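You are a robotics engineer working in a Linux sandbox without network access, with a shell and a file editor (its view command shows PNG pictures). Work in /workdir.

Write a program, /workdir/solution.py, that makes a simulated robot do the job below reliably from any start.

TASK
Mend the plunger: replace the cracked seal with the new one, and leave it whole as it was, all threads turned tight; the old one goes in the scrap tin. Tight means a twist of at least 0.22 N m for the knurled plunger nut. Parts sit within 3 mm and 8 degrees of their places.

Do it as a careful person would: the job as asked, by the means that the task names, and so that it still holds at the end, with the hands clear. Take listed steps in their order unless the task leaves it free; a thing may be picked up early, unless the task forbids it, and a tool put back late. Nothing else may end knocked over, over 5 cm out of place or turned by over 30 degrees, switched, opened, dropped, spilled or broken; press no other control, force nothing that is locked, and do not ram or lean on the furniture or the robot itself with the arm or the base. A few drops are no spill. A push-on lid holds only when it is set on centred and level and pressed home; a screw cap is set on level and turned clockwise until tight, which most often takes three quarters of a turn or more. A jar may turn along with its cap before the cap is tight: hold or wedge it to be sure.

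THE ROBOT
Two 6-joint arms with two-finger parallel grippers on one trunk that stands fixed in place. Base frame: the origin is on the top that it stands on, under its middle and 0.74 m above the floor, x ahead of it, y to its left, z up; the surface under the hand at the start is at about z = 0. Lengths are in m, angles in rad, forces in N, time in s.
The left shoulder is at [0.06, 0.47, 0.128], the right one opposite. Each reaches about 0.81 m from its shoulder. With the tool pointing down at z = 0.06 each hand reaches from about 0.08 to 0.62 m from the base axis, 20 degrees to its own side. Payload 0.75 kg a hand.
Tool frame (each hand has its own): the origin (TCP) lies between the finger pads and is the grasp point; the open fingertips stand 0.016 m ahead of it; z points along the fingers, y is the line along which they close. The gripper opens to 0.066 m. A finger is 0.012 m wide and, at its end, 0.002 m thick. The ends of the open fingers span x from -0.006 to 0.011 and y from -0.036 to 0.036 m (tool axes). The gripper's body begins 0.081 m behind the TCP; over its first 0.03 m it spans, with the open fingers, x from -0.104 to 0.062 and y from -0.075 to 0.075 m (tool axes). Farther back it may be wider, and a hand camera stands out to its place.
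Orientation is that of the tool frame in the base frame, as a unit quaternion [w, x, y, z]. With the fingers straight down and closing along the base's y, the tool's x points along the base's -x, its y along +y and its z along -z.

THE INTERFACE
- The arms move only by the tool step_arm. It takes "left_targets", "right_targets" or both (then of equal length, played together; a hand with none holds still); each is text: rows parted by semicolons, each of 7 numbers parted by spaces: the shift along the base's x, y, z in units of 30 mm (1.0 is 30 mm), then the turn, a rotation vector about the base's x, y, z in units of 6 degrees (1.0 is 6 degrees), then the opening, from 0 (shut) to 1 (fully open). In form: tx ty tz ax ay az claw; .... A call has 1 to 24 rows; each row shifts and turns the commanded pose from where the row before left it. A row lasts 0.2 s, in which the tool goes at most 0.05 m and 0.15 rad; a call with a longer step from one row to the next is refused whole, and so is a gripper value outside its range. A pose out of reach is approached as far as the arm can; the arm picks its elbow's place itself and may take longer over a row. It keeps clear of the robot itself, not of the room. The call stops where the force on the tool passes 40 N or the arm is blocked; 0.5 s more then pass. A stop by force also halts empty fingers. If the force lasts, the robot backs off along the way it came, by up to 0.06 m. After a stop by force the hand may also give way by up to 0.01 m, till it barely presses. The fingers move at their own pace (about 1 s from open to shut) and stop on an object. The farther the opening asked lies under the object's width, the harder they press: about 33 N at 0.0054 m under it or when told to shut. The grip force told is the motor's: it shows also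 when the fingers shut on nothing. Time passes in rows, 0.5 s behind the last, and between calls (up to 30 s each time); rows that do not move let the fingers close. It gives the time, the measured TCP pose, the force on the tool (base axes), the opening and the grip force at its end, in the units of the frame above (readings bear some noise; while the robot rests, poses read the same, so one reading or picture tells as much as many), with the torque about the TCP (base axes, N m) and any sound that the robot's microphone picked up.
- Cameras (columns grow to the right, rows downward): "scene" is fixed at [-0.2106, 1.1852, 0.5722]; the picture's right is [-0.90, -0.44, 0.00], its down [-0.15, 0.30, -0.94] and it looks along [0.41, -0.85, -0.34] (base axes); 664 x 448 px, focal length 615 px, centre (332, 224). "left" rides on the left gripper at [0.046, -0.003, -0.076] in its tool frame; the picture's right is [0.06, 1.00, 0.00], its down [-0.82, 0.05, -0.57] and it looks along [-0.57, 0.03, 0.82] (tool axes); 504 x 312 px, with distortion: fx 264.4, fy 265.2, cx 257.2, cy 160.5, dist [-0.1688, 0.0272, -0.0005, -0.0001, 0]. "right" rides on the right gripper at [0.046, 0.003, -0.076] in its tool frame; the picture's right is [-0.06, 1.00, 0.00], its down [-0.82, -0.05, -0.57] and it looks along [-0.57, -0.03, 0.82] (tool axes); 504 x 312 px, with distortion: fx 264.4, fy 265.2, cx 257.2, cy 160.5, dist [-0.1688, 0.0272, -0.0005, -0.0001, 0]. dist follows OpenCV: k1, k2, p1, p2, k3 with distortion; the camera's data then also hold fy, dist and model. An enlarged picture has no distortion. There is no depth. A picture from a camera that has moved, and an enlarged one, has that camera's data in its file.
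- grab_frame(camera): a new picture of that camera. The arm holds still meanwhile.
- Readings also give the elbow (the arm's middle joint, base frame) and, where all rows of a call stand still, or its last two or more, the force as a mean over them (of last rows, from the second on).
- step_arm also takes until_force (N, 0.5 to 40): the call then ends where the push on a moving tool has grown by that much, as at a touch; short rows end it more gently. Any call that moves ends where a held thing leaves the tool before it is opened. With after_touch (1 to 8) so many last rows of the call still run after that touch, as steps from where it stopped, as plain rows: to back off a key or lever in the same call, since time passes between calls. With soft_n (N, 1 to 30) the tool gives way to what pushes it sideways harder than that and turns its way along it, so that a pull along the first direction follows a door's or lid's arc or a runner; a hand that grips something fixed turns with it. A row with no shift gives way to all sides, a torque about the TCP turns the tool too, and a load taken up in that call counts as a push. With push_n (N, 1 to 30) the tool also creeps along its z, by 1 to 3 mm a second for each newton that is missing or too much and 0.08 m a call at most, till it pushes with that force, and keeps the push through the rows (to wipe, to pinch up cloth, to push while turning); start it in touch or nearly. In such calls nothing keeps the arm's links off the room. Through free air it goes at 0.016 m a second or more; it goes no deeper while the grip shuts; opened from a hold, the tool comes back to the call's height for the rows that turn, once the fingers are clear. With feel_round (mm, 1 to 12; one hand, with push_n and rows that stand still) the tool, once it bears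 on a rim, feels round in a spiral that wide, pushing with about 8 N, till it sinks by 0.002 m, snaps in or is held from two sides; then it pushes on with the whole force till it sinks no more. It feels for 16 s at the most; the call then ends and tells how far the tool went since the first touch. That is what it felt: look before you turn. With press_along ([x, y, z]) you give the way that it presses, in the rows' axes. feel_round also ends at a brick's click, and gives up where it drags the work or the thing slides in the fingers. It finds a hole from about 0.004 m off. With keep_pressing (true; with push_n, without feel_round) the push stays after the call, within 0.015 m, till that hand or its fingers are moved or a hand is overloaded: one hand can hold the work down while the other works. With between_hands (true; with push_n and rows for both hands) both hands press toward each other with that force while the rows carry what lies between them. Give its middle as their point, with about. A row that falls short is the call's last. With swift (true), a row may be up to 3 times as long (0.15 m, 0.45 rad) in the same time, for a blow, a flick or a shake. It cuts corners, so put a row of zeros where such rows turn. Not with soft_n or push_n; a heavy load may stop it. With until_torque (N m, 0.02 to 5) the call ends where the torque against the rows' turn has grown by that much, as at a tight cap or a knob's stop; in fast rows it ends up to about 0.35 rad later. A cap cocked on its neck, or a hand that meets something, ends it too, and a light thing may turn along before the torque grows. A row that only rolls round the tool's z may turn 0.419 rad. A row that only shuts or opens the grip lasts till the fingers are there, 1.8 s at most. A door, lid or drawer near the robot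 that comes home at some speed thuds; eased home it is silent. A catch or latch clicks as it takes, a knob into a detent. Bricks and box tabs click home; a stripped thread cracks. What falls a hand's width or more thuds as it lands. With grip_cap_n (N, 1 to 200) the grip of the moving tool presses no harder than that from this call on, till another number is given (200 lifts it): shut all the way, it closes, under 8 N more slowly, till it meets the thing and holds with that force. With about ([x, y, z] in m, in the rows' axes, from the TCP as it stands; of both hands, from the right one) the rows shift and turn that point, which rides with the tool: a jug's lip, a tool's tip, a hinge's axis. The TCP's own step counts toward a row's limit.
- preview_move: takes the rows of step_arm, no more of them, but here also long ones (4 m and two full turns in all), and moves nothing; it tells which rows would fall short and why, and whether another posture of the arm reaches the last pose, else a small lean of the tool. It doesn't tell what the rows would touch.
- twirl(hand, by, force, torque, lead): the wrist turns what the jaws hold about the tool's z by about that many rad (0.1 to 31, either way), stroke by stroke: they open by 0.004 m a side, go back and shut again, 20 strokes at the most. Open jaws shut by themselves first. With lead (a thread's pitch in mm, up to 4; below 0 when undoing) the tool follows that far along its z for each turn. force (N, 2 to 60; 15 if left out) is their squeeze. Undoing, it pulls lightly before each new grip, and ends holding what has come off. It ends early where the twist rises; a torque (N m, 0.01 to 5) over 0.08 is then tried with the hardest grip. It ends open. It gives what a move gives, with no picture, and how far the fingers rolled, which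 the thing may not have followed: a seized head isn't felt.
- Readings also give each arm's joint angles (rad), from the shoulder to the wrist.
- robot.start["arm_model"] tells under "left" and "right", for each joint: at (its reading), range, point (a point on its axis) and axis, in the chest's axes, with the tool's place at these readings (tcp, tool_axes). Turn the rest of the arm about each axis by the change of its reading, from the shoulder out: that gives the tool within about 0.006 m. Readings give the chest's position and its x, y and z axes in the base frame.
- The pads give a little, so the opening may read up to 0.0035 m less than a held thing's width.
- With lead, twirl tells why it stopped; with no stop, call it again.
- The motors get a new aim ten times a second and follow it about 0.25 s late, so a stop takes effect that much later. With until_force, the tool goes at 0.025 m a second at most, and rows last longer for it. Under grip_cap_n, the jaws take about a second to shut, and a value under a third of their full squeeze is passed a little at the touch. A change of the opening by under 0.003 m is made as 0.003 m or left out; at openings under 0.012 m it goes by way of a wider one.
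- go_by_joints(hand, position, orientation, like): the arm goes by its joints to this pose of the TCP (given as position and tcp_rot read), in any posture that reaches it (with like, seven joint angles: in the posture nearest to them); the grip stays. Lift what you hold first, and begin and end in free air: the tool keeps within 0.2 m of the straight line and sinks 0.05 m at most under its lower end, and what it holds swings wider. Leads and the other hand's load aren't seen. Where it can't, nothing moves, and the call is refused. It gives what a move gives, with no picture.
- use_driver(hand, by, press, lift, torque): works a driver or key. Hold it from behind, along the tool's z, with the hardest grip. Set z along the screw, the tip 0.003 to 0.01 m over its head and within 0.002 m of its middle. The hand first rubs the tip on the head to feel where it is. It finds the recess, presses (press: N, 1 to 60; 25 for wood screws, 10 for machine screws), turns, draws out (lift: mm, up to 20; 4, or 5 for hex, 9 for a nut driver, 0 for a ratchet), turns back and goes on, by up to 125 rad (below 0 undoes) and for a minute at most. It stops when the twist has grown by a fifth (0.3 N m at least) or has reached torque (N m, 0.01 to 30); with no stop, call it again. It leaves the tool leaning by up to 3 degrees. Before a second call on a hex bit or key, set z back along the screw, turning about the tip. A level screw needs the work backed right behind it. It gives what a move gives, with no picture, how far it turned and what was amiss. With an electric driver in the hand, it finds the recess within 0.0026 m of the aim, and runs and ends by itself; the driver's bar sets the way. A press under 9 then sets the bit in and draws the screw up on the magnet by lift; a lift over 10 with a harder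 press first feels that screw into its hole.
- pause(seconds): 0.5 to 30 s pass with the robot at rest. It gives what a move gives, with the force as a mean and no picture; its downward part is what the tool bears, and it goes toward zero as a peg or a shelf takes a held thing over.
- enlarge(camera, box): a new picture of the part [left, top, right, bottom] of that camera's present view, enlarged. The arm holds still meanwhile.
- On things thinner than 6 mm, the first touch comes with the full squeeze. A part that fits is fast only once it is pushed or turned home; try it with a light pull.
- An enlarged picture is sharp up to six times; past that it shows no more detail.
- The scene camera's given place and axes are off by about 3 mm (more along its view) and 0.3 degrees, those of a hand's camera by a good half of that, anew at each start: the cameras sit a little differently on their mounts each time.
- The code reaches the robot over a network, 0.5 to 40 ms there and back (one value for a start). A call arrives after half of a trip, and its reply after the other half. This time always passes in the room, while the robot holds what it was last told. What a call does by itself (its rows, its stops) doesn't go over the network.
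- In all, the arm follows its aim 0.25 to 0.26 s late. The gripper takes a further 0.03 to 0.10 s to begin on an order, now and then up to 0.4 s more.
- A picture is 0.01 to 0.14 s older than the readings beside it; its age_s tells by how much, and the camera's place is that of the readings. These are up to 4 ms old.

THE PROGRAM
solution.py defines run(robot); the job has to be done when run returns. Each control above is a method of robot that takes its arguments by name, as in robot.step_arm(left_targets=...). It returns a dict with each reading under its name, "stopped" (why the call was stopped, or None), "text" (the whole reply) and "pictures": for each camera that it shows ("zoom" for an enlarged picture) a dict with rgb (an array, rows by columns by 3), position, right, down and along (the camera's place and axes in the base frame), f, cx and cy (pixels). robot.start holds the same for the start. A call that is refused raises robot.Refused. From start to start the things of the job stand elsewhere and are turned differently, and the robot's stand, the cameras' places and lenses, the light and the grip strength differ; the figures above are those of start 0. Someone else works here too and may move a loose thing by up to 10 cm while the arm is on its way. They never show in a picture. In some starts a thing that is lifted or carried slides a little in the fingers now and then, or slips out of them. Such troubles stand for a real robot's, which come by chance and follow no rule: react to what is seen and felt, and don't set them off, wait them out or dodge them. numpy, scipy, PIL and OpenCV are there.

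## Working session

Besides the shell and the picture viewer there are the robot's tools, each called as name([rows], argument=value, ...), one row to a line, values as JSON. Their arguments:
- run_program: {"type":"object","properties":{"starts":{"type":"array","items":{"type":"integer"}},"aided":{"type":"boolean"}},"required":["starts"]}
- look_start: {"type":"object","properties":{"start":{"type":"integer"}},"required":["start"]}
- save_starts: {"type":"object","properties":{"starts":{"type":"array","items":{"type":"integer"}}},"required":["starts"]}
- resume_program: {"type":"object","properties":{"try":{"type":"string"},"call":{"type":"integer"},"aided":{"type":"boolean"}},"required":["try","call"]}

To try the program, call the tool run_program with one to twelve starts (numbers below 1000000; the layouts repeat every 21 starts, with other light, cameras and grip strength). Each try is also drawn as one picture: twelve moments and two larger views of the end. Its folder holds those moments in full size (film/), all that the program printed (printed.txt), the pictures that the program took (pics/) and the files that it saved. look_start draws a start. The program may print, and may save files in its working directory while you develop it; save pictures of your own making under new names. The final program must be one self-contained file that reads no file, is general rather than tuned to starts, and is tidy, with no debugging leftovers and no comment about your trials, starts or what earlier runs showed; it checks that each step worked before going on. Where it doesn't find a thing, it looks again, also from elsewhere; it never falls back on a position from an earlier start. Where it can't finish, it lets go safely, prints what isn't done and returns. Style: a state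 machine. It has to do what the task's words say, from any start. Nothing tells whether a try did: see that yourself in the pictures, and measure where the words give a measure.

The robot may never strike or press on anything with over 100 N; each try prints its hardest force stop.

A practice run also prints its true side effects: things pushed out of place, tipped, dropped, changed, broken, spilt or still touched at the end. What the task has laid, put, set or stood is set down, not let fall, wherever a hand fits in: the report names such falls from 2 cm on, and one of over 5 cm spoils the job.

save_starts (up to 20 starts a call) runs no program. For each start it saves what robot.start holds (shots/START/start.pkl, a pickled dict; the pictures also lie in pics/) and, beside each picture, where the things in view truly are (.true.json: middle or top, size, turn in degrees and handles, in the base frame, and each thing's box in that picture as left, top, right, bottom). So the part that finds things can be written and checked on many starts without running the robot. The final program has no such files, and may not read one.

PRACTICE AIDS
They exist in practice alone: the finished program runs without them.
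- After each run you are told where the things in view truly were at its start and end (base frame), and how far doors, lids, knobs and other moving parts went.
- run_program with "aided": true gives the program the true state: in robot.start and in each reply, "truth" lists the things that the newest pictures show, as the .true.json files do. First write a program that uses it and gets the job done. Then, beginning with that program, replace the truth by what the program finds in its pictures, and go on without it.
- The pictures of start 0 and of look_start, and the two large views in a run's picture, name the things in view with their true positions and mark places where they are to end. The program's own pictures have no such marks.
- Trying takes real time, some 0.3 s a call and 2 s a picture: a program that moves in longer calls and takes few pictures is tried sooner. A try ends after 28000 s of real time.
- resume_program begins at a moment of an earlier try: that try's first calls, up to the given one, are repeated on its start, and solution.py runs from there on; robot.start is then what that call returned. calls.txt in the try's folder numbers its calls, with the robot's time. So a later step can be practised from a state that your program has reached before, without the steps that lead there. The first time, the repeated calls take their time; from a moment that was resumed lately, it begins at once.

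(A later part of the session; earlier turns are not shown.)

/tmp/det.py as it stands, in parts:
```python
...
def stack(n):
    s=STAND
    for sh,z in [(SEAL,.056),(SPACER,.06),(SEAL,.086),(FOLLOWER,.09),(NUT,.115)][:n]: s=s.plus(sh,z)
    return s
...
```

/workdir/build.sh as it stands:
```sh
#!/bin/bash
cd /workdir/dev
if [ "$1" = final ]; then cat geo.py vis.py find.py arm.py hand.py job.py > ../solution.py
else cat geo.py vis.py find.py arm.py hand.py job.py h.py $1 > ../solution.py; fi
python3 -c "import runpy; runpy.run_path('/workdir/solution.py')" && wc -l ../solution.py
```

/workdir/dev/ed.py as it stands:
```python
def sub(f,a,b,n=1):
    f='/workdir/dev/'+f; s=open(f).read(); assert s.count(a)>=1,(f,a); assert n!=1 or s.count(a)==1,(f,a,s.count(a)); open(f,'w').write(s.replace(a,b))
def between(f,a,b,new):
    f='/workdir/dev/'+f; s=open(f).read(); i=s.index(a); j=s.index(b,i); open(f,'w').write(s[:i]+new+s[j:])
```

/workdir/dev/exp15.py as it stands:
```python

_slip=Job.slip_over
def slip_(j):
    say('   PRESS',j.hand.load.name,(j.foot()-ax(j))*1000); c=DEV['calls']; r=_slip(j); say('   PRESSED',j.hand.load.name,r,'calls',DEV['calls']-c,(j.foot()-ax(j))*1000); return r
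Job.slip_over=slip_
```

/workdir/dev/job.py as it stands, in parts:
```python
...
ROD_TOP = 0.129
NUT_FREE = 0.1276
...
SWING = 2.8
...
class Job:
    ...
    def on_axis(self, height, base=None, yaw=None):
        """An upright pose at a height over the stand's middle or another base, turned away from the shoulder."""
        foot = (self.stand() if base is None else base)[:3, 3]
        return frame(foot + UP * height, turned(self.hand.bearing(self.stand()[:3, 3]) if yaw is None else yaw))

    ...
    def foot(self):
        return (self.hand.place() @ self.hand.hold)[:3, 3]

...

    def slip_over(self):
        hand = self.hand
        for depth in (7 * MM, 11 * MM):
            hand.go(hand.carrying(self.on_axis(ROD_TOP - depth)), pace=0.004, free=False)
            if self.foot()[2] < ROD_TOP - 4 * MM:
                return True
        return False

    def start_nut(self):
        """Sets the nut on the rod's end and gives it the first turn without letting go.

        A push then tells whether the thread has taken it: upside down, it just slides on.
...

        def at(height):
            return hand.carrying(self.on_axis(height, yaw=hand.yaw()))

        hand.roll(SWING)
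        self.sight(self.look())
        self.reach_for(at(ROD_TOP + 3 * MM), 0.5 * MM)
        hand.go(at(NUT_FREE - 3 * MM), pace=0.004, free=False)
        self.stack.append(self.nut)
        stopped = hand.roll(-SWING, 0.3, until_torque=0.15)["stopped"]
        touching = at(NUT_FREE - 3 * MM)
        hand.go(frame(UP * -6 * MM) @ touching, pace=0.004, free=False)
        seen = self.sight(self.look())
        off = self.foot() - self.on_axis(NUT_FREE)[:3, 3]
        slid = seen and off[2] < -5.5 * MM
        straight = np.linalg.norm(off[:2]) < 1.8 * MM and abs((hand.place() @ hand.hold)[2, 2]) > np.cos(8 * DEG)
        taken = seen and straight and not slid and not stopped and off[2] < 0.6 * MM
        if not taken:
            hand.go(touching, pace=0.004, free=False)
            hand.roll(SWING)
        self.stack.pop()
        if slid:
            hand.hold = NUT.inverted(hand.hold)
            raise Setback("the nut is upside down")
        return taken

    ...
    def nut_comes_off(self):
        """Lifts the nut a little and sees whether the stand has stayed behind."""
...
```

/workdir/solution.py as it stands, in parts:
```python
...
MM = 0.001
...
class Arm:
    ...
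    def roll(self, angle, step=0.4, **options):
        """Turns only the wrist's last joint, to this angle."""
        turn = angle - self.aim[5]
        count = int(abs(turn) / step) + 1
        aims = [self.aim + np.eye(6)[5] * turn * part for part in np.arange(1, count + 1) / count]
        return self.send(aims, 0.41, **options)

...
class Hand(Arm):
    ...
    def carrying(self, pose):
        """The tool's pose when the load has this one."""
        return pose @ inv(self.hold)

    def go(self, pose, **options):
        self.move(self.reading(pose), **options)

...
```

```bash
cd /workdir && awk -F'[][ ]' '$2>=262 && $2<=291' runs/053_start625713/moves.txt | cut -c1-230; echo; grep -n "THREAD_ON nut" -A26 runs/039_start625713/out.txt | cut -c1-200 | head -50
```

```text
[262 318s] follow l rows 1 [394.8  58.2 152.9] q[0.89, 0.6, 0.0, 0.93, -0.0, 1.55, -0.0] F[-2.7  4.2  1.1] gap 33.1 trim[-0.5  1.3  1.1 -2.3  2.1 -4.8]
[263 318s] follow l rows 1 [394.8  58.4 152.6] q[0.89, 0.6, 0.0, 0.93, -0.0, 1.55, -0.0] F[ 3.2 -4.5  3.9] gap 33.1 trim[-0.5  3.3  1.1 -2.3  2.1 -4.8]
[265 321s] roll l rows 8 [393.4  60.7 150.5] q[0.89, 0.6, 0.0, 0.94, -0.01, 1.56, 2.8] F[-6.9  8.9 -2.7] gap 33.1 trim[-0.5  3.3  1.1 -2.3  5.1 -4.8]
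[267 322s] follow l rows 1 [391.8  64.4 148.8] q[0.9, 0.7, 0.0, 0.78, -0.03, 1.73, 2.8] F[-16.2  21.3  -7.9] gap 33.1 trim[-0.5  3.3  1.1 -2.3  5.1 -4.8]
[268 322s] follow l rows 1 [392.1  62.  151.6] q[0.9, 0.7, 0.0, 0.76, -0.02, 1.73, 2.8] F[-4.3  5.9 -7.7] gap 33.1 trim[-0.5  8.5 -8.9  3.5  4.5 -4.8]
[269 323s] follow l rows 1 [391.9  62.  150.7] q[0.9, 0.7, 0.0, 0.77, -0.02, 1.73, 2.8] F[ 3.5 -4.6  6.5] gap 33.1 trim[-0.5  4.4  5.1  3.5 -3.2 -4.8]
[270 324s] follow l rows 1 [392.   62.5 149.5] q[0.9, 0.7, 0.0, 0.77, -0.02, 1.73, 2.8] F[ 3.9 -5.2  5.6] gap 33.1 trim[-0.5  5.8  2.1  3.5  1.8 -4.8]
[271 324s] follow l rows 2 [392.4  62.5 144.8] q[0.89, 0.69, 0.0, 0.8, -0.02, 1.7, 2.8] F[ 18.7 -23.8   8. ] gap 33.1 trim[-0.5  5.8 -1.9  1.6  4.7 -4.8]
[272 326s] roll l rows 19 [396.2  61.2 144.2] q[0.89, 0.69, 0.0, 0.81, -0.02, 1.67, 1.43] F[-4.1  5.8 -3.4] gap 33.1 trim[-0.5  5.8 -1.9  1.6  4.7 -4.8]
[273 327s] follow l rows 2 [395.2  61.4 144.5] q[0.91, 0.62, 0.0, 0.94, -0.06, 1.56, 1.45] F[ 19.2 -23.    5.3] gap 33.1 trim[-0.5  5.8 -1.9  1.6  4.7 -4.8]
[275 328s] follow l rows 1 [395.1  61.4 144.6] q[0.91, 0.62, 0.0, 0.93, -0.07, 1.56, 1.46] F[-13.9  19.9 -16.1] gap 33.1 trim[-0.5  5.8 -1.9  1.6  4.7 -4.8]
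[276 330s] roll l rows 4 [391.5  63.  145.9] q[0.92, 0.64, 0.0, 0.89, -0.08, 1.62, 2.8] F[-19.8  26.7 -13. ] gap 33.4 trim[-0.5  5.8 -1.9  1.6  4.7 -4.8]
[277 331s] follow l rows 2 [392.3  62.7 149.5] q[0.9, 0.73, 0.0, 0.72, -0.04, 1.78, 2.78] F[ 0.3 -0.7  0.7] gap 32.4 trim[-0.5  5.8 -1.9  1.6  4.7 -4.8]
[279 333s] follow l rows 3 [392.4  62.6 149.8] q[0.9, 0.76, 0.0, 0.67, -0.04, 1.81, 2.78] F[ 16.3 -20.7  13.5] gap 32.4 trim[-0.5  5.8 -1.9  1.6  4.7 -4.8]
[281 336s] follow l rows 2 [392.2  62.8 152. ] q[0.9, 0.76, 0.0, 0.65, -0.04, 1.83, 2.78] F[ 16.6 -23.3  14.9] gap 32.4 trim[-0.5  5.8 -1.9  1.6  4.7 -4.8]
[283 338s] follow l rows 2 [392.4  62.8 165.7] q[0.9, 0.75, 0.0, 0.63, -0.04, 1.85, 2.78] F[ 6.  -7.4  6.5] gap 0.0 trim[-0.5  5.8 -1.9  1.6  4.7 -4.8]
[285 341s] grip l rows 1 [392.7  62.8 163. ] q[0.9, 0.75, 0.0, 0.64, -0.04, 1.84, 2.78] F[ 7.9 -8.9  7.1] gap 65.8 trim[-0.5  5.8 -1.9  1.6  4.7 -4.8]
[286 342s] follow l rows 2 [393.3  61.8 181.9] q[0.9, 0.74, 0.0, 0.6, -0.04, 1.86, 2.78] F[ 14.  -17.2   3.2] gap 65.8 trim[-0.5  5.8 -1.9  1.6  4.7 -4.8]
[287 344s] roll l rows 7 [392.1  64.1 198.2] q[0.9, 0.73, 0.0, 0.55, -0.04, 1.9, 0.01] F[-14.3  18.5 -10.2] gap 65.8 trim[-0.5  5.8 -1.9  1.6  4.7 -4.8]
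[288 347s] follow l rows 10 [298.3 178.  215.8] q[0.88, 0.06, 0.0, 1.54, 0.01, 1.54, -0.01] F[ 10.6 -13.8   5.1] gap 65.8 trim[-0.5  5.8 -1.9  1.6  4.7 -4.8]
[290 352s] follow l rows 16 [393.4  59.1 178.3] q[0.89, 0.63, 0.0, 0.79, 0.0, 1.68, 0.0] F[ 2.4 -2.1  3. ] gap 65.8 trim[0. 0. 0. 0. 0. 0.]

179:[293 336s] THREAD_ON nut
180-[295 339s]    hold True [ 3.3  0.  17.7] p-3.2 s0.95/130 gap 0.0329
181-[295 339s]    sight True s0.86/376 [393.2  59.7] rise -0.6 [0.2 0.1 0.1] foot [ -1.5   5.  140.2]  stand[394, 60, 65] er nut[393, 65, 148]t1/149.0
182-[303 345s]    settle [-0.5 -0.3  6.5] -> [-0.5  0.4 -1.5] 7
183-[304 345s]    hold True [ 3.6 -0.  17.5] p-3.4 s0.92/131 gap 0.0329
184-[304 345s]    sight True s0.85/395 [392.9  59.8] rise -0.7 [-0.1  0.2  0.1] foot [  0.8  -0.5 135.6]  stand[394, 60, 65] er nut[395, 60, 143]t1/148.0
185-[307 347s]    settle [-0.6  0.5 -1.6] -> [-0.4  0.1  0.7] 3
186-[308 347s]    hold True [ 3.6  0.  17.5] p-3.3 s0.89/131 gap 0.0329
187-[308 347s]    sight True s0.86/386 [393.3  60.2] rise -0.5 [-0.1  0.3  0.1] foot [  0.3  -0.4 133.3]  stand[394, 60, 65] er nut[394, 60, 141]
188-[309 349s]    roll 2.79 T -0.07 [394.9  56.6 151.2]
189-[310 349s]    hold True [ 3.6  0.  17.7] p-5.4 s0.98/132 gap 0.0329
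190-[310 349s]    sight True s0.89/331 [392.7  60.8] rise -1.1 [-0.2  0.4  0.1] foot [  3.7  -7.3 133.4]  stand[394, 60, 65] er nut[396, 54, 141]t6/-53.0
191-[317 354s]    settle [-2.3  5.2 -1. ] -> [0.3 0.2 0.5] 7
192-[319 360s]    roll -2.8 T 0.05 [392.7  60.  145. ]
193-[321 361s]    hold True [ 2.4  0.1 19. ] p-3.9 s0.90/130 gap 0.0322
194-[321 361s]    sight True s0.83/360 [391.9  60.8] rise -0.1 [0.2 0.3 0.1] foot [  0.8  -0.9 126.5]  stand[394, 60, 65] er nut[394, 60, 133]
195-[321 361s]    start_nut True [  0.8  -0.9 126.5]
196-[321 361s]    release nut [392.8  60.  126.4] t1/35 lead [ -3.7 -10.9  18.9  11.7  -5.   -4.3]
197-[322 362s] TIGHTEN nut
198-[325 366s]    sight True s0.87/412 [392.2  60.7] rise -0.9 [0.4 0.3 0.1]  stand[394, 60, 65]
199-[325 366s]    on_rod nut True [  0.6  -0.5 125.4] s0.96/147
200-[327 368s]    settle [ 1.5 -1.9 -3.9] -> [0.8 0.  0.6] 2
201-[328 369s]    take nut [ 3.   0.  13.3] p-1 0.0331 33.1
202-[330 374s]    roll -2.79 T 0.05 [392.7  60.3 137.7]
203-[331 375s]    roll -2.8 T 0.0 [392.7  60.3 137.6]
204-[331 375s]    pull_tight False
205-[331 375s]    release nut [395.1  58.8 124.1] t1/160 lead [  2.2 -12.9   3.   -1.   10.7  -0.1]
```

```bash
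cd /workdir && for d in runs/053*; do echo $d $(grep -E "start_nut|nut_comes" $d/moves.txt | sed -E 's/.*F\[ *([-0-9.]+) +([-0-9.]+) +([-0-9.]+) *\].*/\1,\2,\3/' | tr '\n' ' '); done; head -3 runs/053_start1/moves.txt; grep -h "hold True" runs/053_start625713/out.txt | tail -3
```

```text
runs/053_start1
runs/053_start11
runs/053_start13
runs/053_start140
runs/053_start2
runs/053_start278115
runs/053_start3
runs/053_start4
runs/053_start403899
runs/053_start5
runs/053_start625713
runs/053_start9
[4 7s] follow l rows 12 [273.3  50.8 213.4] q[1.1, 0.41, 0.0, 1.05, 0.01, 1.69, -0.0] F[-9.4 18.3 -8.5] gap 65.9 trim[0. 0. 0. 0. 0. 0.]
[6 12s] follow l rows 18 [230.7 415.6 209.9] q[0.3, -0.61, 0.0, 2.17, 0.01, 1.57, -0.0] F[ 7.9 -3.6  6.8] gap 65.9 trim[ 0.2 -0.8 10.   0.  -7.7 -1.5]
[9 19s] follow l rows 11 [333.4 362.7  70.9] q[0.37, -0.05, 0.0, 2.19, 0.0, 1.02, -0.01] F[ 2.5 -1.   6.1] gap 65.9 trim[-5.5 16.5 -1.9  0.   2.3 -6.9]
[274 327s]    hold True [ 4.1  0.  16.6] p-3.8 s0.97/132 gap 0.0331
[450 521s]    hold True [ 1.3 -0.2 19.8] p0.2 s0.82/223 gap 0.0497
[452 523s]    hold True [ 1.5 -0.3 19.7] p-0.1 s0.83/221 gap 0.0497
```

```bash
cd /workdir && grep -h "!!" runs/0[2-5]*/out.txt | grep -i "stopped" | sed -E 's/.*stopped in row [0-9]+ //; s/[0-9.]+/N/g' | cut -c1-140 | sort | uniq -c | sort -rn | head; grep -h -B6 "start_nut False" runs/0[2-5]*/out.txt | grep -E "start_nut|!!|sight" | cut -c1-170 | tail -40
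```

```text
     21 (left hand): the held thing left the tool; the commanded pose is now the measured one']
     11 (left hand): the torque grew by the amount asked; the commanded pose is now the measured one']
      9 (left hand): the force on the tool passed its limit at N N (the readings are from after the stop); the commanded pose is now the measured on
[286 342s]    sight True s0.69/327 [385.  152.9] rise -1.4 [-2.7  2.2 -0.2] foot [  3.7  -4.5 135.1]  stand[389, 151, 65] er nut[390, 150, 142]t4/83.0
[295 353s]    sight True s0.64/343 [386.9 150.5] rise -0.1 [-2.3  2.  -0.2] foot [  1.2  -1.5 127.2]  stand[389, 151, 65] er nut[389, 151, 133]
[297 357s]    start_nut False [  0.3  -1.3 128.5]
[272 326s]   !! ['stopped in row 7 (left hand): the force on the tool passed its limit at 40 N (the readings are from after the stop); the commanded pose is now the measu
[274 327s]    sight True s0.85/383 [392.9  60.7] rise -0.5 [-0.2  0.8 -0. ] foot [  0.   -0.5 127.1]  stand[394, 61, 65] er nut[394, 61, 134]
[276 330s]    start_nut False [  0.7  -0.4 128.6]
```

```bash
cd /workdir && python3 - <<'E'
import sys; sys.path.insert(0,'dev')
from ed import sub
sub('job.py','''    def slip_over(self):
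        hand = self.hand
        for depth in (7 * MM, 11 * MM):
            hand.go(hand.carrying(self.on_axis(ROD_TOP - depth)), pace=0.004, free=False)
            if self.foot()[2] < ROD_TOP - 4 * MM:
                return True
        return False
''','''    def slip_over(self):
        """Presses the load over the rod's end, and twists it to and fro where it catches there."""
        hand = self.hand
        for depth in (7 * MM, 11 * MM):
            hand.go(hand.carrying(self.on_axis(ROD_TOP - depth)), pace=0.004, free=False)
            for angle in hand.aim[5] + np.array([0.25, -0.25, 0]):
                if self.foot()[2] < ROD_TOP - 4 * MM:
                    return True
                hand.roll(angle)
        return self.foot()[2] < ROD_TOP - 4 * MM
''')
sub('job.py','''        self.stack.append(self.nut)
        stopped = hand.roll(-SWING, 0.3, until_torque=0.15)["stopped"]
''','''        self.nut.height = NUT_FREE
        self.stack.append(self.nut)
        jammed = "torque" in str(hand.roll(-SWING, 0.3, until_torque=0.15)["stopped"])
''')
sub('job.py','''        taken = seen and straight and not slid and not stopped and off[2] < 0.6 * MM
        if not taken:
            hand.go(touching, pace=0.004, free=False)
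            hand.roll(SWING)
''','''        taken = seen and straight and not slid and not jammed and off[2] < 0.6 * MM
        if not taken:
            hand.go(touching, pace=0.004, free=False)
            hand.roll(SWING)
            taken = not slid and not self.nut_comes_off()
''')
E
diff keep/job_038.py dev/job.py; ./build.sh exp15.py && grep -c "jammed" solution.py
```

```text
745a746
>         """Presses the load over the rod's end, and twists it to and fro where it catches there."""
749,751c750,754
<             if self.foot()[2] < ROD_TOP - 4 * MM:
<                 return True
<         return False
---
>             for angle in hand.aim[5] + np.array([0.25, -0.25, 0]):
>                 if self.foot()[2] < ROD_TOP - 4 * MM:
>                     return True
>                 hand.roll(angle)
>         return self.foot()[2] < ROD_TOP - 4 * MM
766a770
>         self.nut.height = NUT_FREE
768c772
<         stopped = hand.roll(-SWING, 0.3, until_torque=0.15)["stopped"]
---
>         jammed = "torque" in str(hand.roll(-SWING, 0.3, until_torque=0.15)["stopped"])
775c779
<         taken = seen and straight and not slid and not stopped and off[2] < 0.6 * MM
---
>         taken = seen and straight and not slid and not jammed and off[2] < 0.6 * MM
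778a783
>             taken = not slid and not self.nut_comes_off()
1938 ../solution.py
2
```

run_program(starts=[625713,278115,11,2,13,5,3,4,403899,140,1,9], aided=true)

```text
start 625713: the program ran to its end; ended at 514 s after 464 calls; force stops 0; side effects: none; picture: runs/054_start625713/film.png
truly, at the start (base frame, m): plunger stand middle [0.394, 0.06, 0.065], turned -102.0 degrees; seal middle [0.384, 0.421, 0.017], turned 71.0 degrees; brass spacer middle [0.394, 0.06, 0.073], turned -102.0 degrees; seal middle [0.394, 0.06, 0.094], turned -102.0 degrees; brass follower middle [0.394, 0.06, 0.102], turned -102.0 degrees; knurled plunger nut middle [0.394, 0.06, 0.123], turned -102.0 degrees; cracked seal middle [0.394, 0.06, 0.064], turned -102.0 degrees; scrap tin top [0.329, -0.133, 0.004], turned -69.0 degrees; scrap tin middle [0.329, -0.133, 0.018], turned -69.0 degrees; plunger parts board middle [0.328, 0.341, 0.008], turned -91.0 degrees; plunger leaflet middle [0.621, 0.075, 0.133], turned -90.0 degrees
truly, at the end (base frame, m): plunger stand middle [0.389, 0.06, 0.065], turned -105.0 degrees; seal middle [0.389, 0.06, 0.064], turned 82.0 degrees; brass spacer middle [0.389, 0.06, 0.073], turned -104.0 degrees; seal middle [0.389, 0.059, 0.094], turned -121.0 degrees; brass follower middle [0.389, 0.059, 0.102], turned -121.0 degrees; knurled plunger nut middle [0.389, 0.06, 0.123], turned -63.0 degrees; cracked seal middle [0.329, -0.136, 0.012], turned -74.0 degrees; scrap tin top [0.329, -0.133, 0.004], turned -69.0 degrees; plunger parts board middle [0.328, 0.341, 0.008], turned -91.0 degrees; brown shorts middle [0.311, -0.532, 0.032], its own corners (two of the hem, then the upper outer ends) [[0.268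, -0.493, 0.001], [0.288, -0.6, 0.001], [0.316, -0.611, 0.023], [0.225, -0.5, 0.001]], the middle of its top edge [0.324, -0.612, 0.051], 21% lying open; scrap tin middle [0.329, -0.133, 0.018], turned -69.0 degrees
Done: the new seal is in, the nut is tight and the cracked seal lies in the tin.
cpu 30 looks 70

start 278115: the program ran to its end; ended at 464 s after 400 calls; force stops 0; side effects: none; picture: runs/054_start278115/film.png
truly, at the start (base frame, m): plunger stand middle [0.381, 0.123, 0.065], turned -97.0 degrees; seal middle [0.367, 0.441, 0.017], turned -112.0 degrees; brass spacer middle [0.381, 0.123, 0.073], turned -97.0 degrees; seal middle [0.381, 0.123, 0.094], turned -97.0 degrees; brass follower middle [0.381, 0.123, 0.102], turned -97.0 degrees; knurled plunger nut middle [0.381, 0.123, 0.123], turned -97.0 degrees; cracked seal middle [0.381, 0.123, 0.064], turned -97.0 degrees; scrap tin top [0.353, -0.104, 0.004], turned -84.0 degrees; scrap tin middle [0.353, -0.104, 0.018], turned -84.0 degrees; plunger parts board middle [0.333, 0.39, 0.008], turned -90.0 degrees; plunger leaflet middle [0.617, 0.125, 0.133], turned -89.0 degrees
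truly, at the end (base frame, m): plunger stand middle [0.381, 0.123, 0.065], turned -97.0 degrees; seal middle [0.381, 0.122, 0.064], turned -94.0 degrees; brass spacer middle [0.381, 0.123, 0.073], turned -112.0 degrees; seal middle [0.381, 0.123, 0.094], turned -97.0 degrees; brass follower middle [0.382, 0.123, 0.102], turned -113.0 degrees; knurled plunger nut middle [0.381, 0.123, 0.123], turned -54.0 degrees; cracked seal middle [0.355, -0.105, 0.012], turned -71.0 degrees; scrap tin top [0.353, -0.104, 0.004], turned -84.0 degrees; plunger parts board middle [0.333, 0.39, 0.008], turned -90.0 degrees; brown shorts middle [0.311, -0.482, 0.032], its own corners (two of the hem, then the upper outer ends) [[0.268, -0.443, 0.001], [0.288, -0.55, 0.001], [0.316, -0.561, 0.023], [0.225, -0.45, 0.001]], the middle of its top edge [0.325, -0.562, 0.051], 21% lying open; scrap tin middle [0.353, -0.104, 0.018], turned -84.0 degrees
Done: the new seal is in, the nut is tight and the cracked seal lies in the tin.
cpu 31 looks 67

start 11: the program ran to its end; ended at 506 s after 428 calls; force stops 0; side effects: none; picture: runs/054_start11/film.png
truly, at the start (base frame, m): plunger stand middle [0.389, 0.151, 0.065], turned -128.0 degrees; seal middle [0.337, 0.481, 0.017], turned -147.0 degrees; brass spacer middle [0.389, 0.151, 0.073], turned -128.0 degrees; seal middle [0.389, 0.151, 0.094], turned -128.0 degrees; brass follower middle [0.389, 0.151, 0.102], turned -128.0 degrees; knurled plunger nut middle [0.389, 0.151, 0.123], turned -128.0 degrees; cracked seal middle [0.389, 0.151, 0.064], turned -128.0 degrees; scrap tin top [0.384, -0.037, 0.004], turned -95.0 degrees; scrap tin middle [0.384, -0.037, 0.018], turned -95.0 degrees;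 plunger parts board middle [0.333, 0.44, 0.008], turned -90.0 degrees; plunger leaflet middle [0.619, 0.168, 0.133], turned -90.0 degrees
truly, at the end (base frame, m): plunger stand middle [0.396, 0.15, 0.065], turned -132.0 degrees; seal middle [0.396, 0.15, 0.064], turned -124.0 degrees; brass spacer middle [0.396, 0.15, 0.073], turned -162.0 degrees; seal middle [0.396, 0.15, 0.094], turned -148.0 degrees; brass follower middle [0.396, 0.15, 0.102], turned -148.0 degrees; knurled plunger nut middle [0.396, 0.15, 0.123], turned -126.0 degrees; cracked seal middle [0.384, -0.032, 0.012], turned -109.0 degrees; scrap tin top [0.384, -0.037, 0.004], turned -95.0 degrees; plunger parts board middle [0.333, 0.44, 0.008], turned -90.0 degrees; brown shorts middle [0.311, -0.432, 0.032], its own corners (two of the hem, then the upper outer ends) [[0.268, -0.393, 0.001], [0.288, -0.5, 0.001], [0.316, -0.511, 0.023], [0.225, -0.4, 0.001]], the middle of its top edge [0.324, -0.512, 0.051], 21% lying open; scrap tin middle [0.384, -0.037, 0.018], turned -95.0 degrees; plunger leaflet middle [0.619, 0.168, 0.133], turned -90.0 degrees
Done: the new seal is in, the nut is tight and the cracked seal lies in the tin.
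cpu 33 looks 68

start 2: the program ran to its end; ended at 494 s after 410 calls; force stops 0; side effects: none; picture: runs/054_start2/film.png
truly, at the start (base frame, m): plunger stand middle [0.388, 0.065, 0.065], turned -118.0 degrees; seal middle [0.438, 0.37, 0.017], turned 121.0 degrees; brass spacer middle [0.388, 0.065, 0.073], turned -118.0 degrees; seal middle [0.388, 0.065, 0.094], turned -118.0 degrees; brass follower middle [0.388, 0.065, 0.102], turned -118.0 degrees; knurled plunger nut middle [0.388, 0.065, 0.123], turned -118.0 degrees; cracked seal middle [0.388, 0.065, 0.064], turned -118.0 degrees; scrap tin top [0.362, -0.118, 0.004], turned -85.0 degrees; scrap tin middle [0.362, -0.118, 0.018], turned -85.0 degrees; plunger parts board middle [0.333, 0.34, 0.008], turned -90.0 degrees; plunger leaflet middle [0.619, 0.074, 0.133], turned -89.0 degrees
truly, at the end (base frame, m): plunger stand middle [0.388, 0.065, 0.065], turned -118.0 degrees; seal middle [0.388, 0.065, 0.064], turned 144.0 degrees; brass spacer middle [0.389, 0.065, 0.073], turned -121.0 degrees; seal middle [0.388, 0.065, 0.094], turned -136.0 degrees; brass follower middle [0.388, 0.065, 0.102], turned -135.0 degrees; knurled plunger nut middle [0.388, 0.065, 0.123], turned 61.0 degrees; cracked seal middle [0.365, -0.114, 0.012], turned -94.0 degrees; scrap tin top [0.362, -0.118, 0.004], turned -85.0 degrees; plunger parts board middle [0.333, 0.34, 0.008], turned -90.0 degrees; brown shorts middle [0.311, -0.532, 0.032], its own corners (two of the hem, then the upper outer ends) [[0.268, -0.493, 0.001], [0.288, -0.6, 0.001], [0.316, -0.611, 0.023], [0.225, -0.5, 0.001]], the middle of its top edge [0.325, -0.612, 0.051], 21% lying open; scrap tin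 middle [0.362, -0.118, 0.018], turned -85.0 degrees
Done: the new seal is in, the nut is tight and the cracked seal lies in the tin.
cpu 30 looks 68

start 13: the program ran to its end; ended at 550 s after 466 calls; force stops 0; side effects: none; picture: runs/054_start13/film.png
truly, at the start (base frame, m): plunger stand middle [0.38, 0.04, 0.065], turned -76.0 degrees; seal middle [0.31, 0.233, 0.017], turned 32.0 degrees; brass spacer middle [0.38, 0.04, 0.073], turned -76.0 degrees; seal middle [0.38, 0.04, 0.094], turned -76.0 degrees; brass follower middle [0.38, 0.04, 0.102], turned -76.0 degrees; knurled plunger nut middle [0.38, 0.04, 0.123], turned -76.0 degrees; cracked seal middle [0.38, 0.04, 0.064], turned -76.0 degrees; scrap tin top [0.398, -0.151, 0.004], turned -95.0 degrees; scrap tin middle [0.398, -0.151, 0.018], turned -95.0 degrees; plunger parts board middle [0.333, 0.34, 0.008], turned -90.0 degrees; plunger leaflet middle [0.612, 0.082, 0.133], turned -90.0 degrees
truly, at the end (base frame, m): plunger stand middle [0.379, 0.043, 0.065], turned -76.0 degrees; seal middle [0.379, 0.042, 0.064], turned 52.0 degrees; brass spacer middle [0.379, 0.042, 0.073], turned -96.0 degrees; seal middle [0.379, 0.042, 0.094], turned -92.0 degrees; brass follower middle [0.379, 0.042, 0.102], turned -69.0 degrees; knurled plunger nut middle [0.379, 0.043, 0.123], turned 76.0 degrees; cracked seal middle [0.398, -0.15, 0.012], turned -57.0 degrees; scrap tin top [0.398, -0.151, 0.004], turned -95.0 degrees; plunger parts board middle [0.333, 0.34, 0.008], turned -90.0 degrees; brown shorts middle [0.311, -0.532, 0.032], its own corners (two of the hem, then the upper outer ends) [[0.268, -0.493, 0.001], [0.288, -0.6, 0.001], [0.316, -0.611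, 0.023], [0.225, -0.5, 0.001]], the middle of its top edge [0.324, -0.612, 0.051], 21% lying open; scrap tin middle [0.398, -0.151, 0.018], turned -95.0 degrees; filter bowl middle [0.321, 0.435, -0.162], turned -90.0 degrees
Setback in lift_off: stopped in row 8 (left hand): the held thing left the tool; the commanded pose is now the measured one
Done: the new seal is in, the nut is tight and the cracked seal lies in the tin.
cpu 41 looks 72

start 5: the program ran to its end; ended at 546 s after 450 calls; force stops 0; side effects: none; picture: runs/054_start5/film.png
truly, at the start (base frame, m): plunger stand middle [0.363, 0.096, 0.065], turned -91.0 degrees; seal middle [0.361, 0.354, 0.017], turned 66.0 degrees; brass spacer middle [0.363, 0.096, 0.073], turned -91.0 degrees; seal middle [0.363, 0.096, 0.094], turned -91.0 degrees; brass follower middle [0.363, 0.096, 0.102], turned -91.0 degrees; knurled plunger nut middle [0.363, 0.096, 0.123], turned -91.0 degrees; cracked seal middle [0.363, 0.096, 0.064], turned -91.0 degrees; scrap tin top [0.424, -0.073, 0.004], turned -80.0 degrees; scrap tin middle [0.424, -0.073, 0.018], turned -80.0 degrees; plunger parts board middle [0.329, 0.398, 0.008], turned -90.0 degrees; plunger leaflet middle [0.619, 0.146, 0.133], turned -91.0 degrees
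truly, at the end (base frame, m): plunger stand middle [0.363, 0.096, 0.065], turned -91.0 degrees; seal middle [0.363, 0.096, 0.064], turned 83.0 degrees; brass spacer middle [0.362, 0.097, 0.073], turned -107.0 degrees; seal middle [0.363, 0.097, 0.094], turned -108.0 degrees; brass follower middle [0.363, 0.096, 0.102], turned -95.0 degrees; knurled plunger nut middle [0.363, 0.096, 0.123], turned -72.0 degrees; cracked seal middle [0.426, -0.072, 0.012], turned -64.0 degrees; scrap tin top [0.424, -0.073, 0.004], turned -80.0 degrees; plunger parts board middle [0.329, 0.398, 0.008], turned -90.0 degrees; brown shorts middle [0.311, -0.482, 0.032], its own corners (two of the hem, then the upper outer ends) [[0.268, -0.443, 0.001], [0.288, -0.55, 0.001], [0.316, -0.561, 0.023], [0.225, -0.45, 0.001]], the middle of its top edge [0.324, -0.562, 0.051], 21% lying open; scrap tin middle [0.424, -0.073, 0.018], turned -80.0 degrees; plunger leaflet middle [0.619, 0.146, 0.133], turned -91.0 degrees
Setback in thread_on: stopped in row 11 (left hand): the held thing left the tool; the commanded pose is now the measured one
Done: the new seal is in, the nut is tight and the cracked seal lies in the tin.
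cpu 42 looks 77

start 3: the program ran to its end; ended at 507 s after 437 calls; force stops 0; side effects: none; picture: runs/054_start3/film.png
truly, at the start (base frame, m): plunger stand middle [0.403, 0.125, 0.065], turned -84.0 degrees; seal middle [0.389, 0.424, 0.017], turned 136.0 degrees; brass spacer middle [0.403, 0.125, 0.073], turned -84.0 degrees; seal middle [0.403, 0.125, 0.094], turned -84.0 degrees; brass follower middle [0.403, 0.125, 0.102], turned -84.0 degrees; knurled plunger nut middle [0.403, 0.125, 0.123], turned -84.0 degrees; cracked seal middle [0.403, 0.125, 0.064], turned -84.0 degrees; scrap tin top [0.355, -0.09, 0.004], turned -96.0 degrees; scrap tin middle [0.355, -0.09, 0.018], turned -96.0 degrees; plunger parts board middle [0.333, 0.39, 0.008], turned -90.0 degrees; plunger leaflet middle [0.615, 0.129, 0.133], turned -91.0 degrees
truly, at the end (base frame, m): plunger stand middle [0.403, 0.125, 0.065], turned -85.0 degrees; seal middle [0.403, 0.125, 0.064], turned 157.0 degrees; brass spacer middle [0.402, 0.125, 0.073], turned -102.0 degrees; seal middle [0.403, 0.125, 0.094], turned -87.0 degrees; brass follower middle [0.402, 0.125, 0.102], turned -102.0 degrees; knurled plunger nut middle [0.403, 0.125, 0.123], turned -59.0 degrees; cracked seal middle [0.356, -0.089, 0.012], turned -56.0 degrees; scrap tin top [0.355, -0.09, 0.004], turned -96.0 degrees; plunger parts board middle [0.333, 0.39, 0.008], turned -90.0 degrees; brown shorts middle [0.311, -0.482, 0.032], its own corners (two of the hem, then the upper outer ends) [[0.268, -0.443, 0.001], [0.288, -0.55, 0.001], [0.316, -0.561, 0.023], [0.225, -0.45, 0.001]], the middle of its top edge [0.325, -0.562, 0.051], 21% lying open; scrap tin middle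 [0.355, -0.09, 0.018], turned -96.0 degrees
Done: the new seal is in, the nut is tight and the cracked seal lies in the tin.
cpu 38 looks 78

start 4: the program ran to its end; ended at 512 s after 459 calls; force stops 0; side effects: none; picture: runs/054_start4/film.png
truly, at the start (base frame, m): plunger stand middle [0.397, 0.109, 0.065], turned -98.0 degrees; seal middle [0.394, 0.371, 0.017], turned 90.0 degrees; brass spacer middle [0.397, 0.109, 0.073], turned -98.0 degrees; seal middle [0.397, 0.109, 0.094], turned -98.0 degrees; brass follower middle [0.397, 0.109, 0.102], turned -98.0 degrees; knurled plunger nut middle [0.397, 0.109, 0.123], turned -98.0 degrees; cracked seal middle [0.397, 0.109, 0.064], turned -98.0 degrees; scrap tin top [0.341, -0.084, 0.004], turned -71.0 degrees; scrap tin middle [0.341, -0.084, 0.018], turned -71.0 degrees; plunger parts board middle [0.325, 0.382, 0.008], turned -93.0 degrees; plunger leaflet middle [0.61, 0.114, 0.133], turned -91.0 degrees
truly, at the end (base frame, m): plunger stand middle [0.396, 0.11, 0.065], turned -98.0 degrees; seal middle [0.397, 0.11, 0.064], turned 113.0 degrees; brass spacer middle [0.396, 0.11, 0.073], turned -112.0 degrees; seal middle [0.396, 0.11, 0.094], turned -113.0 degrees; brass follower middle [0.396, 0.11, 0.102], turned -114.0 degrees; knurled plunger nut middle [0.396, 0.11, 0.123], turned -55.0 degrees; cracked seal middle [0.342, -0.084, 0.012], turned -80.0 degrees; scrap tin top [0.341, -0.084, 0.004], turned -71.0 degrees; plunger parts board middle [0.325, 0.382, 0.008], turned -93.0 degrees; brown shorts middle [0.311, -0.482, 0.032], its own corners (two of the hem, then the upper outer ends) [[0.268, -0.443, 0.001], [0.288, -0.55, 0.001], [0.316,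 -0.561, 0.023], [0.225, -0.45, 0.001]], the middle of its top edge [0.324, -0.562, 0.051], 21% lying open; scrap tin middle [0.341, -0.084, 0.018], turned -71.0 degrees
Done: the new seal is in, the nut is tight and the cracked seal lies in the tin.
cpu 32 looks 72

start 403899: the program ran to its end; ended at 505 s after 420 calls; force stops 0; side effects: none; picture: runs/054_start403899/film.png
truly, at the start (base frame, m): plunger stand middle [0.428, 0.156, 0.065], turned -92.0 degrees; seal middle [0.386, 0.415, 0.017], turned -111.0 degrees; brass spacer middle [0.428, 0.156, 0.073], turned -92.0 degrees; seal middle [0.428, 0.156, 0.094], turned -92.0 degrees; brass follower middle [0.428, 0.156, 0.102], turned -92.0 degrees; knurled plunger nut middle [0.428, 0.156, 0.123], turned -92.0 degrees; cracked seal middle [0.428, 0.156, 0.064], turned -92.0 degrees; scrap tin top [0.361, -0.076, 0.004], turned -115.0 degrees; scrap tin middle [0.361, -0.076, 0.018], turned -115.0 degrees; plunger parts board middle [0.329, 0.399, 0.008], turned -93.0 degrees; plunger leaflet middle [0.613, 0.12, 0.133], turned -90.0 degrees
truly, at the end (base frame, m): plunger stand middle [0.428, 0.156, 0.065], turned -93.0 degrees; seal middle [0.428, 0.156, 0.064], turned -84.0 degrees; brass spacer middle [0.428, 0.155, 0.073], turned -105.0 degrees; seal middle [0.427, 0.155, 0.094], turned -124.0 degrees; brass follower middle [0.428, 0.155, 0.102], turned -112.0 degrees; knurled plunger nut middle [0.428, 0.156, 0.123], turned 46.0 degrees; cracked seal middle [0.361, -0.077, 0.012], turned -75.0 degrees; scrap tin top [0.361, -0.076, 0.004], turned -115.0 degrees; plunger parts board middle [0.329, 0.399, 0.008], turned -93.0 degrees; brown shorts middle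 [0.311, -0.482, 0.032], its own corners (two of the hem, then the upper outer ends) [[0.268, -0.443, 0.001], [0.288, -0.55, 0.001], [0.316, -0.561, 0.023], [0.225, -0.45, 0.001]], the middle of its top edge [0.325, -0.562, 0.051], 21% lying open; scrap tin middle [0.361, -0.076, 0.018], turned -115.0 degrees
Setback in put_aside: stopped in row 9 (left hand): the held thing left the tool; the commanded pose is now the measured one
Done: the new seal is in, the nut is tight and the cracked seal lies in the tin.
cpu 34 looks 70

start 140: the program ran to its end; ended at 504 s after 445 calls; force stops 0; side effects: none; picture: runs/054_start140/film.png
truly, at the start (base frame, m): plunger stand middle [0.383, 0.099, 0.065], turned -71.0 degrees; seal middle [0.406, 0.372, 0.017], turned 20.0 degrees; brass spacer middle [0.383, 0.099, 0.073], turned -71.0 degrees; seal middle [0.383, 0.099, 0.094], turned -71.0 degrees; brass follower middle [0.383, 0.099, 0.102], turned -71.0 degrees; knurled plunger nut middle [0.383, 0.099, 0.123], turned -71.0 degrees; cracked seal middle [0.383, 0.099, 0.064], turned -71.0 degrees; scrap tin top [0.4, -0.089, 0.004], turned -108.0 degrees; scrap tin middle [0.4, -0.089, 0.018], turned -108.0 degrees; plunger leaflet middle [0.613, 0.12, 0.133], turned -90.0 degrees; plunger parts board middle [0.335, 0.397, 0.008], turned -90.0 degrees
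truly, at the end (base frame, m): plunger stand middle [0.382, 0.099, 0.065], turned -71.0 degrees; seal middle [0.383, 0.099, 0.064], turned 29.0 degrees; brass spacer middle [0.383, 0.099, 0.073], turned -87.0 degrees; seal middle [0.383, 0.099, 0.094], turned -87.0 degrees; brass follower middle [0.382, 0.099, 0.102], turned -68.0 degrees; knurled plunger nut middle [0.382, 0.099, 0.123], turned 112.0 degrees; cracked seal middle [0.4, -0.09, 0.012], turned -59.0 degrees; scrap tin top [0.4, -0.089, 0.004], turned -108.0 degrees; plunger parts board middle [0.334, 0.397, 0.008], turned -90.0 degrees; brown shorts middle [0.311, -0.482, 0.032], its own corners (two of the hem, then the upper outer ends) [[0.268, -0.443, 0.001], [0.288, -0.55, 0.001], [0.316, -0.561, 0.023], [0.225, -0.45, 0.001]], the middle of its top edge [0.325, -0.562, 0.051], 21% lying open; scrap tin middle [0.4, -0.089, 0.018], turned -108.0 degrees
Done: the new seal is in, the nut is tight and the cracked seal lies in the tin.
cpu 31 looks 68

start 1: the program ran to its end; ended at 496 s after 416 calls; force stops 0; side effects: none; picture: runs/054_start1/film.png
truly, at the start (base frame, m): plunger stand middle [0.377, 0.162, 0.065], turned -87.0 degrees; seal middle [0.329, 0.357, 0.017], turned 91.0 degrees; brass spacer middle [0.377, 0.162, 0.073], turned -87.0 degrees; seal middle [0.377, 0.162, 0.094], turned -87.0 degrees; brass follower middle [0.377, 0.162, 0.102], turned -87.0 degrees; knurled plunger nut middle [0.377, 0.162, 0.123], turned -87.0 degrees; cracked seal middle [0.377, 0.162, 0.064], turned -87.0 degrees; scrap tin top [0.353, -0.087, 0.004], turned -92.0 degrees; scrap tin middle [0.353, -0.087, 0.018], turned -92.0 degrees; plunger parts board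 middle [0.329, 0.4, 0.008], turned -93.0 degrees; plunger leaflet middle [0.613, 0.12, 0.133], turned -90.0 degrees
truly, at the end (base frame, m): plunger stand middle [0.377, 0.162, 0.065], turned -87.0 degrees; seal middle [0.377, 0.162, 0.064], turned 116.0 degrees; brass spacer middle [0.376, 0.162, 0.073], turned -105.0 degrees; seal middle [0.376, 0.162, 0.094], turned -120.0 degrees; brass follower middle [0.376, 0.162, 0.102], turned -105.0 degrees; knurled plunger nut middle [0.377, 0.162, 0.123], turned -43.0 degrees; cracked seal middle [0.352, -0.086, 0.012], turned -62.0 degrees; scrap tin top [0.353, -0.087, 0.004], turned -92.0 degrees; plunger parts board middle [0.329, 0.4, 0.008], turned -93.0 degrees; brown shorts middle [0.311, -0.482, 0.032], its own corners (two of the hem, then the upper outer ends) [[0.268, -0.443, 0.001], [0.288, -0.55, 0.001], [0.316, -0.561, 0.023], [0.225, -0.45, 0.001]], the middle of its top edge [0.325, -0.562, 0.051], 21% lying open; scrap tin middle [0.353, -0.087, 0.018], turned -92.0 degrees
Done: the new seal is in, the nut is tight and the cracked seal lies in the tin.
cpu 31 looks 68

start 9: the program ran to its end; ended at 529 s after 460 calls; force stops 0; side effects: none; picture: runs/054_start9/film.png
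truly, at the start (base frame, m): plunger stand middle [0.407, 0.142, 0.065], turned -100.0 degrees; seal middle [0.432, 0.482, 0.017], turned 159.0 degrees; brass spacer middle [0.407, 0.142, 0.073], turned -100.0 degrees; seal middle [0.407, 0.142, 0.094], turned -100.0 degrees; brass follower middle [0.407, 0.142, 0.102], turned -100.0 degrees; knurled plunger nut middle [0.407, 0.142, 0.123], turned -100.0 degrees; cracked seal middle [0.407, 0.142, 0.064], turned -100.0 degrees; scrap tin top [0.364, -0.084, 0.004], turned -85.0 degrees; scrap tin middle [0.364, -0.084, 0.018], turned -85.0 degrees; plunger parts board middle [0.33, 0.436, 0.008], turned -92.0 degrees; plunger leaflet middle [0.613, 0.12, 0.133], turned -90.0 degrees
truly, at the end (base frame, m): plunger stand middle [0.407, 0.142, 0.065], turned -100.0 degrees; seal middle [0.407, 0.141, 0.064], turned -175.0 degrees; brass spacer middle [0.407, 0.142, 0.073], turned -100.0 degrees; seal middle [0.407, 0.141, 0.094], turned -119.0 degrees; brass follower middle [0.407, 0.141, 0.102], turned -108.0 degrees; knurled plunger nut middle [0.407, 0.142, 0.123], turned 57.0 degrees; cracked seal middle [0.365, -0.084, 0.012], turned -63.0 degrees; scrap tin top [0.364, -0.084, 0.004], turned -85.0 degrees; plunger parts board middle [0.33, 0.436, 0.008], turned -92.0 degrees; brown shorts middle [0.311, -0.482, 0.032], its own corners (two of the hem, then the upper outer ends) [[0.268, -0.443, 0.001], [0.288, -0.55, 0.001], [0.316, -0.561, 0.023], [0.225, -0.45, 0.001]], the middle of its top edge [0.324, -0.562, 0.051], 21% lying open; scrap tin middle [0.364, -0.084, 0.018], turned -85.0 degrees
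Setback in lift_off: stopped in row 5 (left hand): the held thing left the tool; the commanded pose is now the measured one
Setback in lift_off: stopped in row 9 (left hand): the held thing left the tool; the commanded pose is now the measured one
Done: the new seal is in, the nut is tight and the cracked seal lies in the tin.
cpu 34 looks 73
```

```bash
cd /workdir && grep -h PRESSED runs/054*/out.txt | sed -E 's/.*(True|False) calls ([0-9]+).*/\1 \2/' | sort | uniq -c; grep -H PRESSED runs/054*/out.txt | grep -vE "True calls [12] " | cut -c1-130; grep -H "start_nut" runs/054*/out.txt | cut -c1-100; for s in 11 625713 13; do echo == $s; grep -E "^\[[0-9]+ [0-9]+s\] [A-Z_]+ |sight True" runs/054_start$s/out.txt | sed -E 's/^(\[[0-9]+ [0-9]+s\]).*(stand\[[^]]*\]).*/\1 \2/' | awk '{k=$3$4$5; if(k!=p) print; p=k}' | awk '/stand\[/{k=$3$4; if(k!=q) print last" | "$0; q=k; next}{last=$0}'; done
```

```text
      1 False 8
     31 True 1
      6 True 2
      3 True 3
      5 True 5
      2 True 6
      1 True 7
runs/054_start13/out.txt:[203 270s]    PRESSED new seal True calls 6 [ -0.1   0.4 120.5]
runs/054_start13/out.txt:[234 299s]    PRESSED spacer True calls 5 [  0.1   0.4 120.3]
runs/054_start13/out.txt:[284 351s]    PRESSED follower True calls 5 [  2.   -0.3 122.7]
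runs/054_start140/out.txt:[192 241s]    PRESSED new seal False calls 8 [  3.8  -4.  130. ]
runs/054_start2/out.txt:[223 282s]    PRESSED upper seal True calls 5 [  1.    0.1 118.2]
runs/054_start278115/out.txt:[166 220s]    PRESSED new seal True calls 5 [ -0.6  -0.1 118.1]
runs/054_start4/out.txt:[190 238s]    PRESSED new seal True calls 3 [  0.5   0.6 120.8]
runs/054_start5/out.txt:[162 223s]    PRESSED new seal True calls 3 [  0.7  -0.5 124.3]
runs/054_start5/out.txt:[214 274s]    PRESSED upper seal True calls 3 [  0.2   0.9 124.2]
runs/054_start5/out.txt:[240 300s]    PRESSED follower True calls 7 [  0.9  -1.3 124.5]
runs/054_start625713/out.txt:[203 248s]    PRESSED new seal True calls 6 [  0.8  -0.6 123.1]
runs/054_start625713/out.txt:[230 274s]    PRESSED spacer True calls 5 [ -0.1  -0.5 120.8]
runs/054_start1/out.txt:[270 334s]    start_nut True [  0.9  -0.6 126.1]
runs/054_start11/out.txt:[259 326s]    start_nut True [  0.5  -0.3 127. ]
runs/054_start13/out.txt:[321 391s]    start_nut True [  0.3   0.3 125.8]
runs/054_start140/out.txt:[299 348s]    start_nut True [  0.2  -0.2 126.4]
runs/054_start2/out.txt:[276 340s]    start_nut True [  0.1   0.2 125.7]
runs/054_start278115/out.txt:[260 316s]    start_nut True [  0.   -0.6 125.4]
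runs/054_start3/out.txt:[264 319s]    start_nut True [  0.2  -0.2 125.7]
runs/054_start4/out.txt:[313 356s]    start_nut True [  0.9  -0.7 125.9]
runs/054_start403899/out.txt:[281 351s]    start_nut True [  0.9  -0.  126.7]
runs/054_start5/out.txt:[307 388s]    start_nut True [ -0.9   0.5 126.8]
runs/054_start625713/out.txt:[309 354s]    start_nut True [ -0.    0.2 126.5]
runs/054_start9/out.txt:[316 376s]    start_nut True [  0.5   0.3 125.9]
== 11
[10 19s] UNDO_NUT new seal | [12 24s] stand[389, 151, 65]
[260 327s] TIGHTEN nut | [383 454s] stand[396, 150, 65]
== 625713
[10 18s] UNDO_NUT new seal | [12 25s] stand[394, 60, 65]
[10 18s] UNDO_NUT new seal | [24 40s] stand[394, 61, 65]
[287 333s] THREAD_ON nut | [309 354s] stand[393, 61, 65]
[310 355s] TIGHTEN nut | [353 405s] stand[389, 60, 65]
== 13
[14 31s] UNDO_NUT new seal | [16 36s] stand[380, 40, 65]
[297 365s] THREAD_ON nut | [321 391s] stand[379, 43, 65]
```

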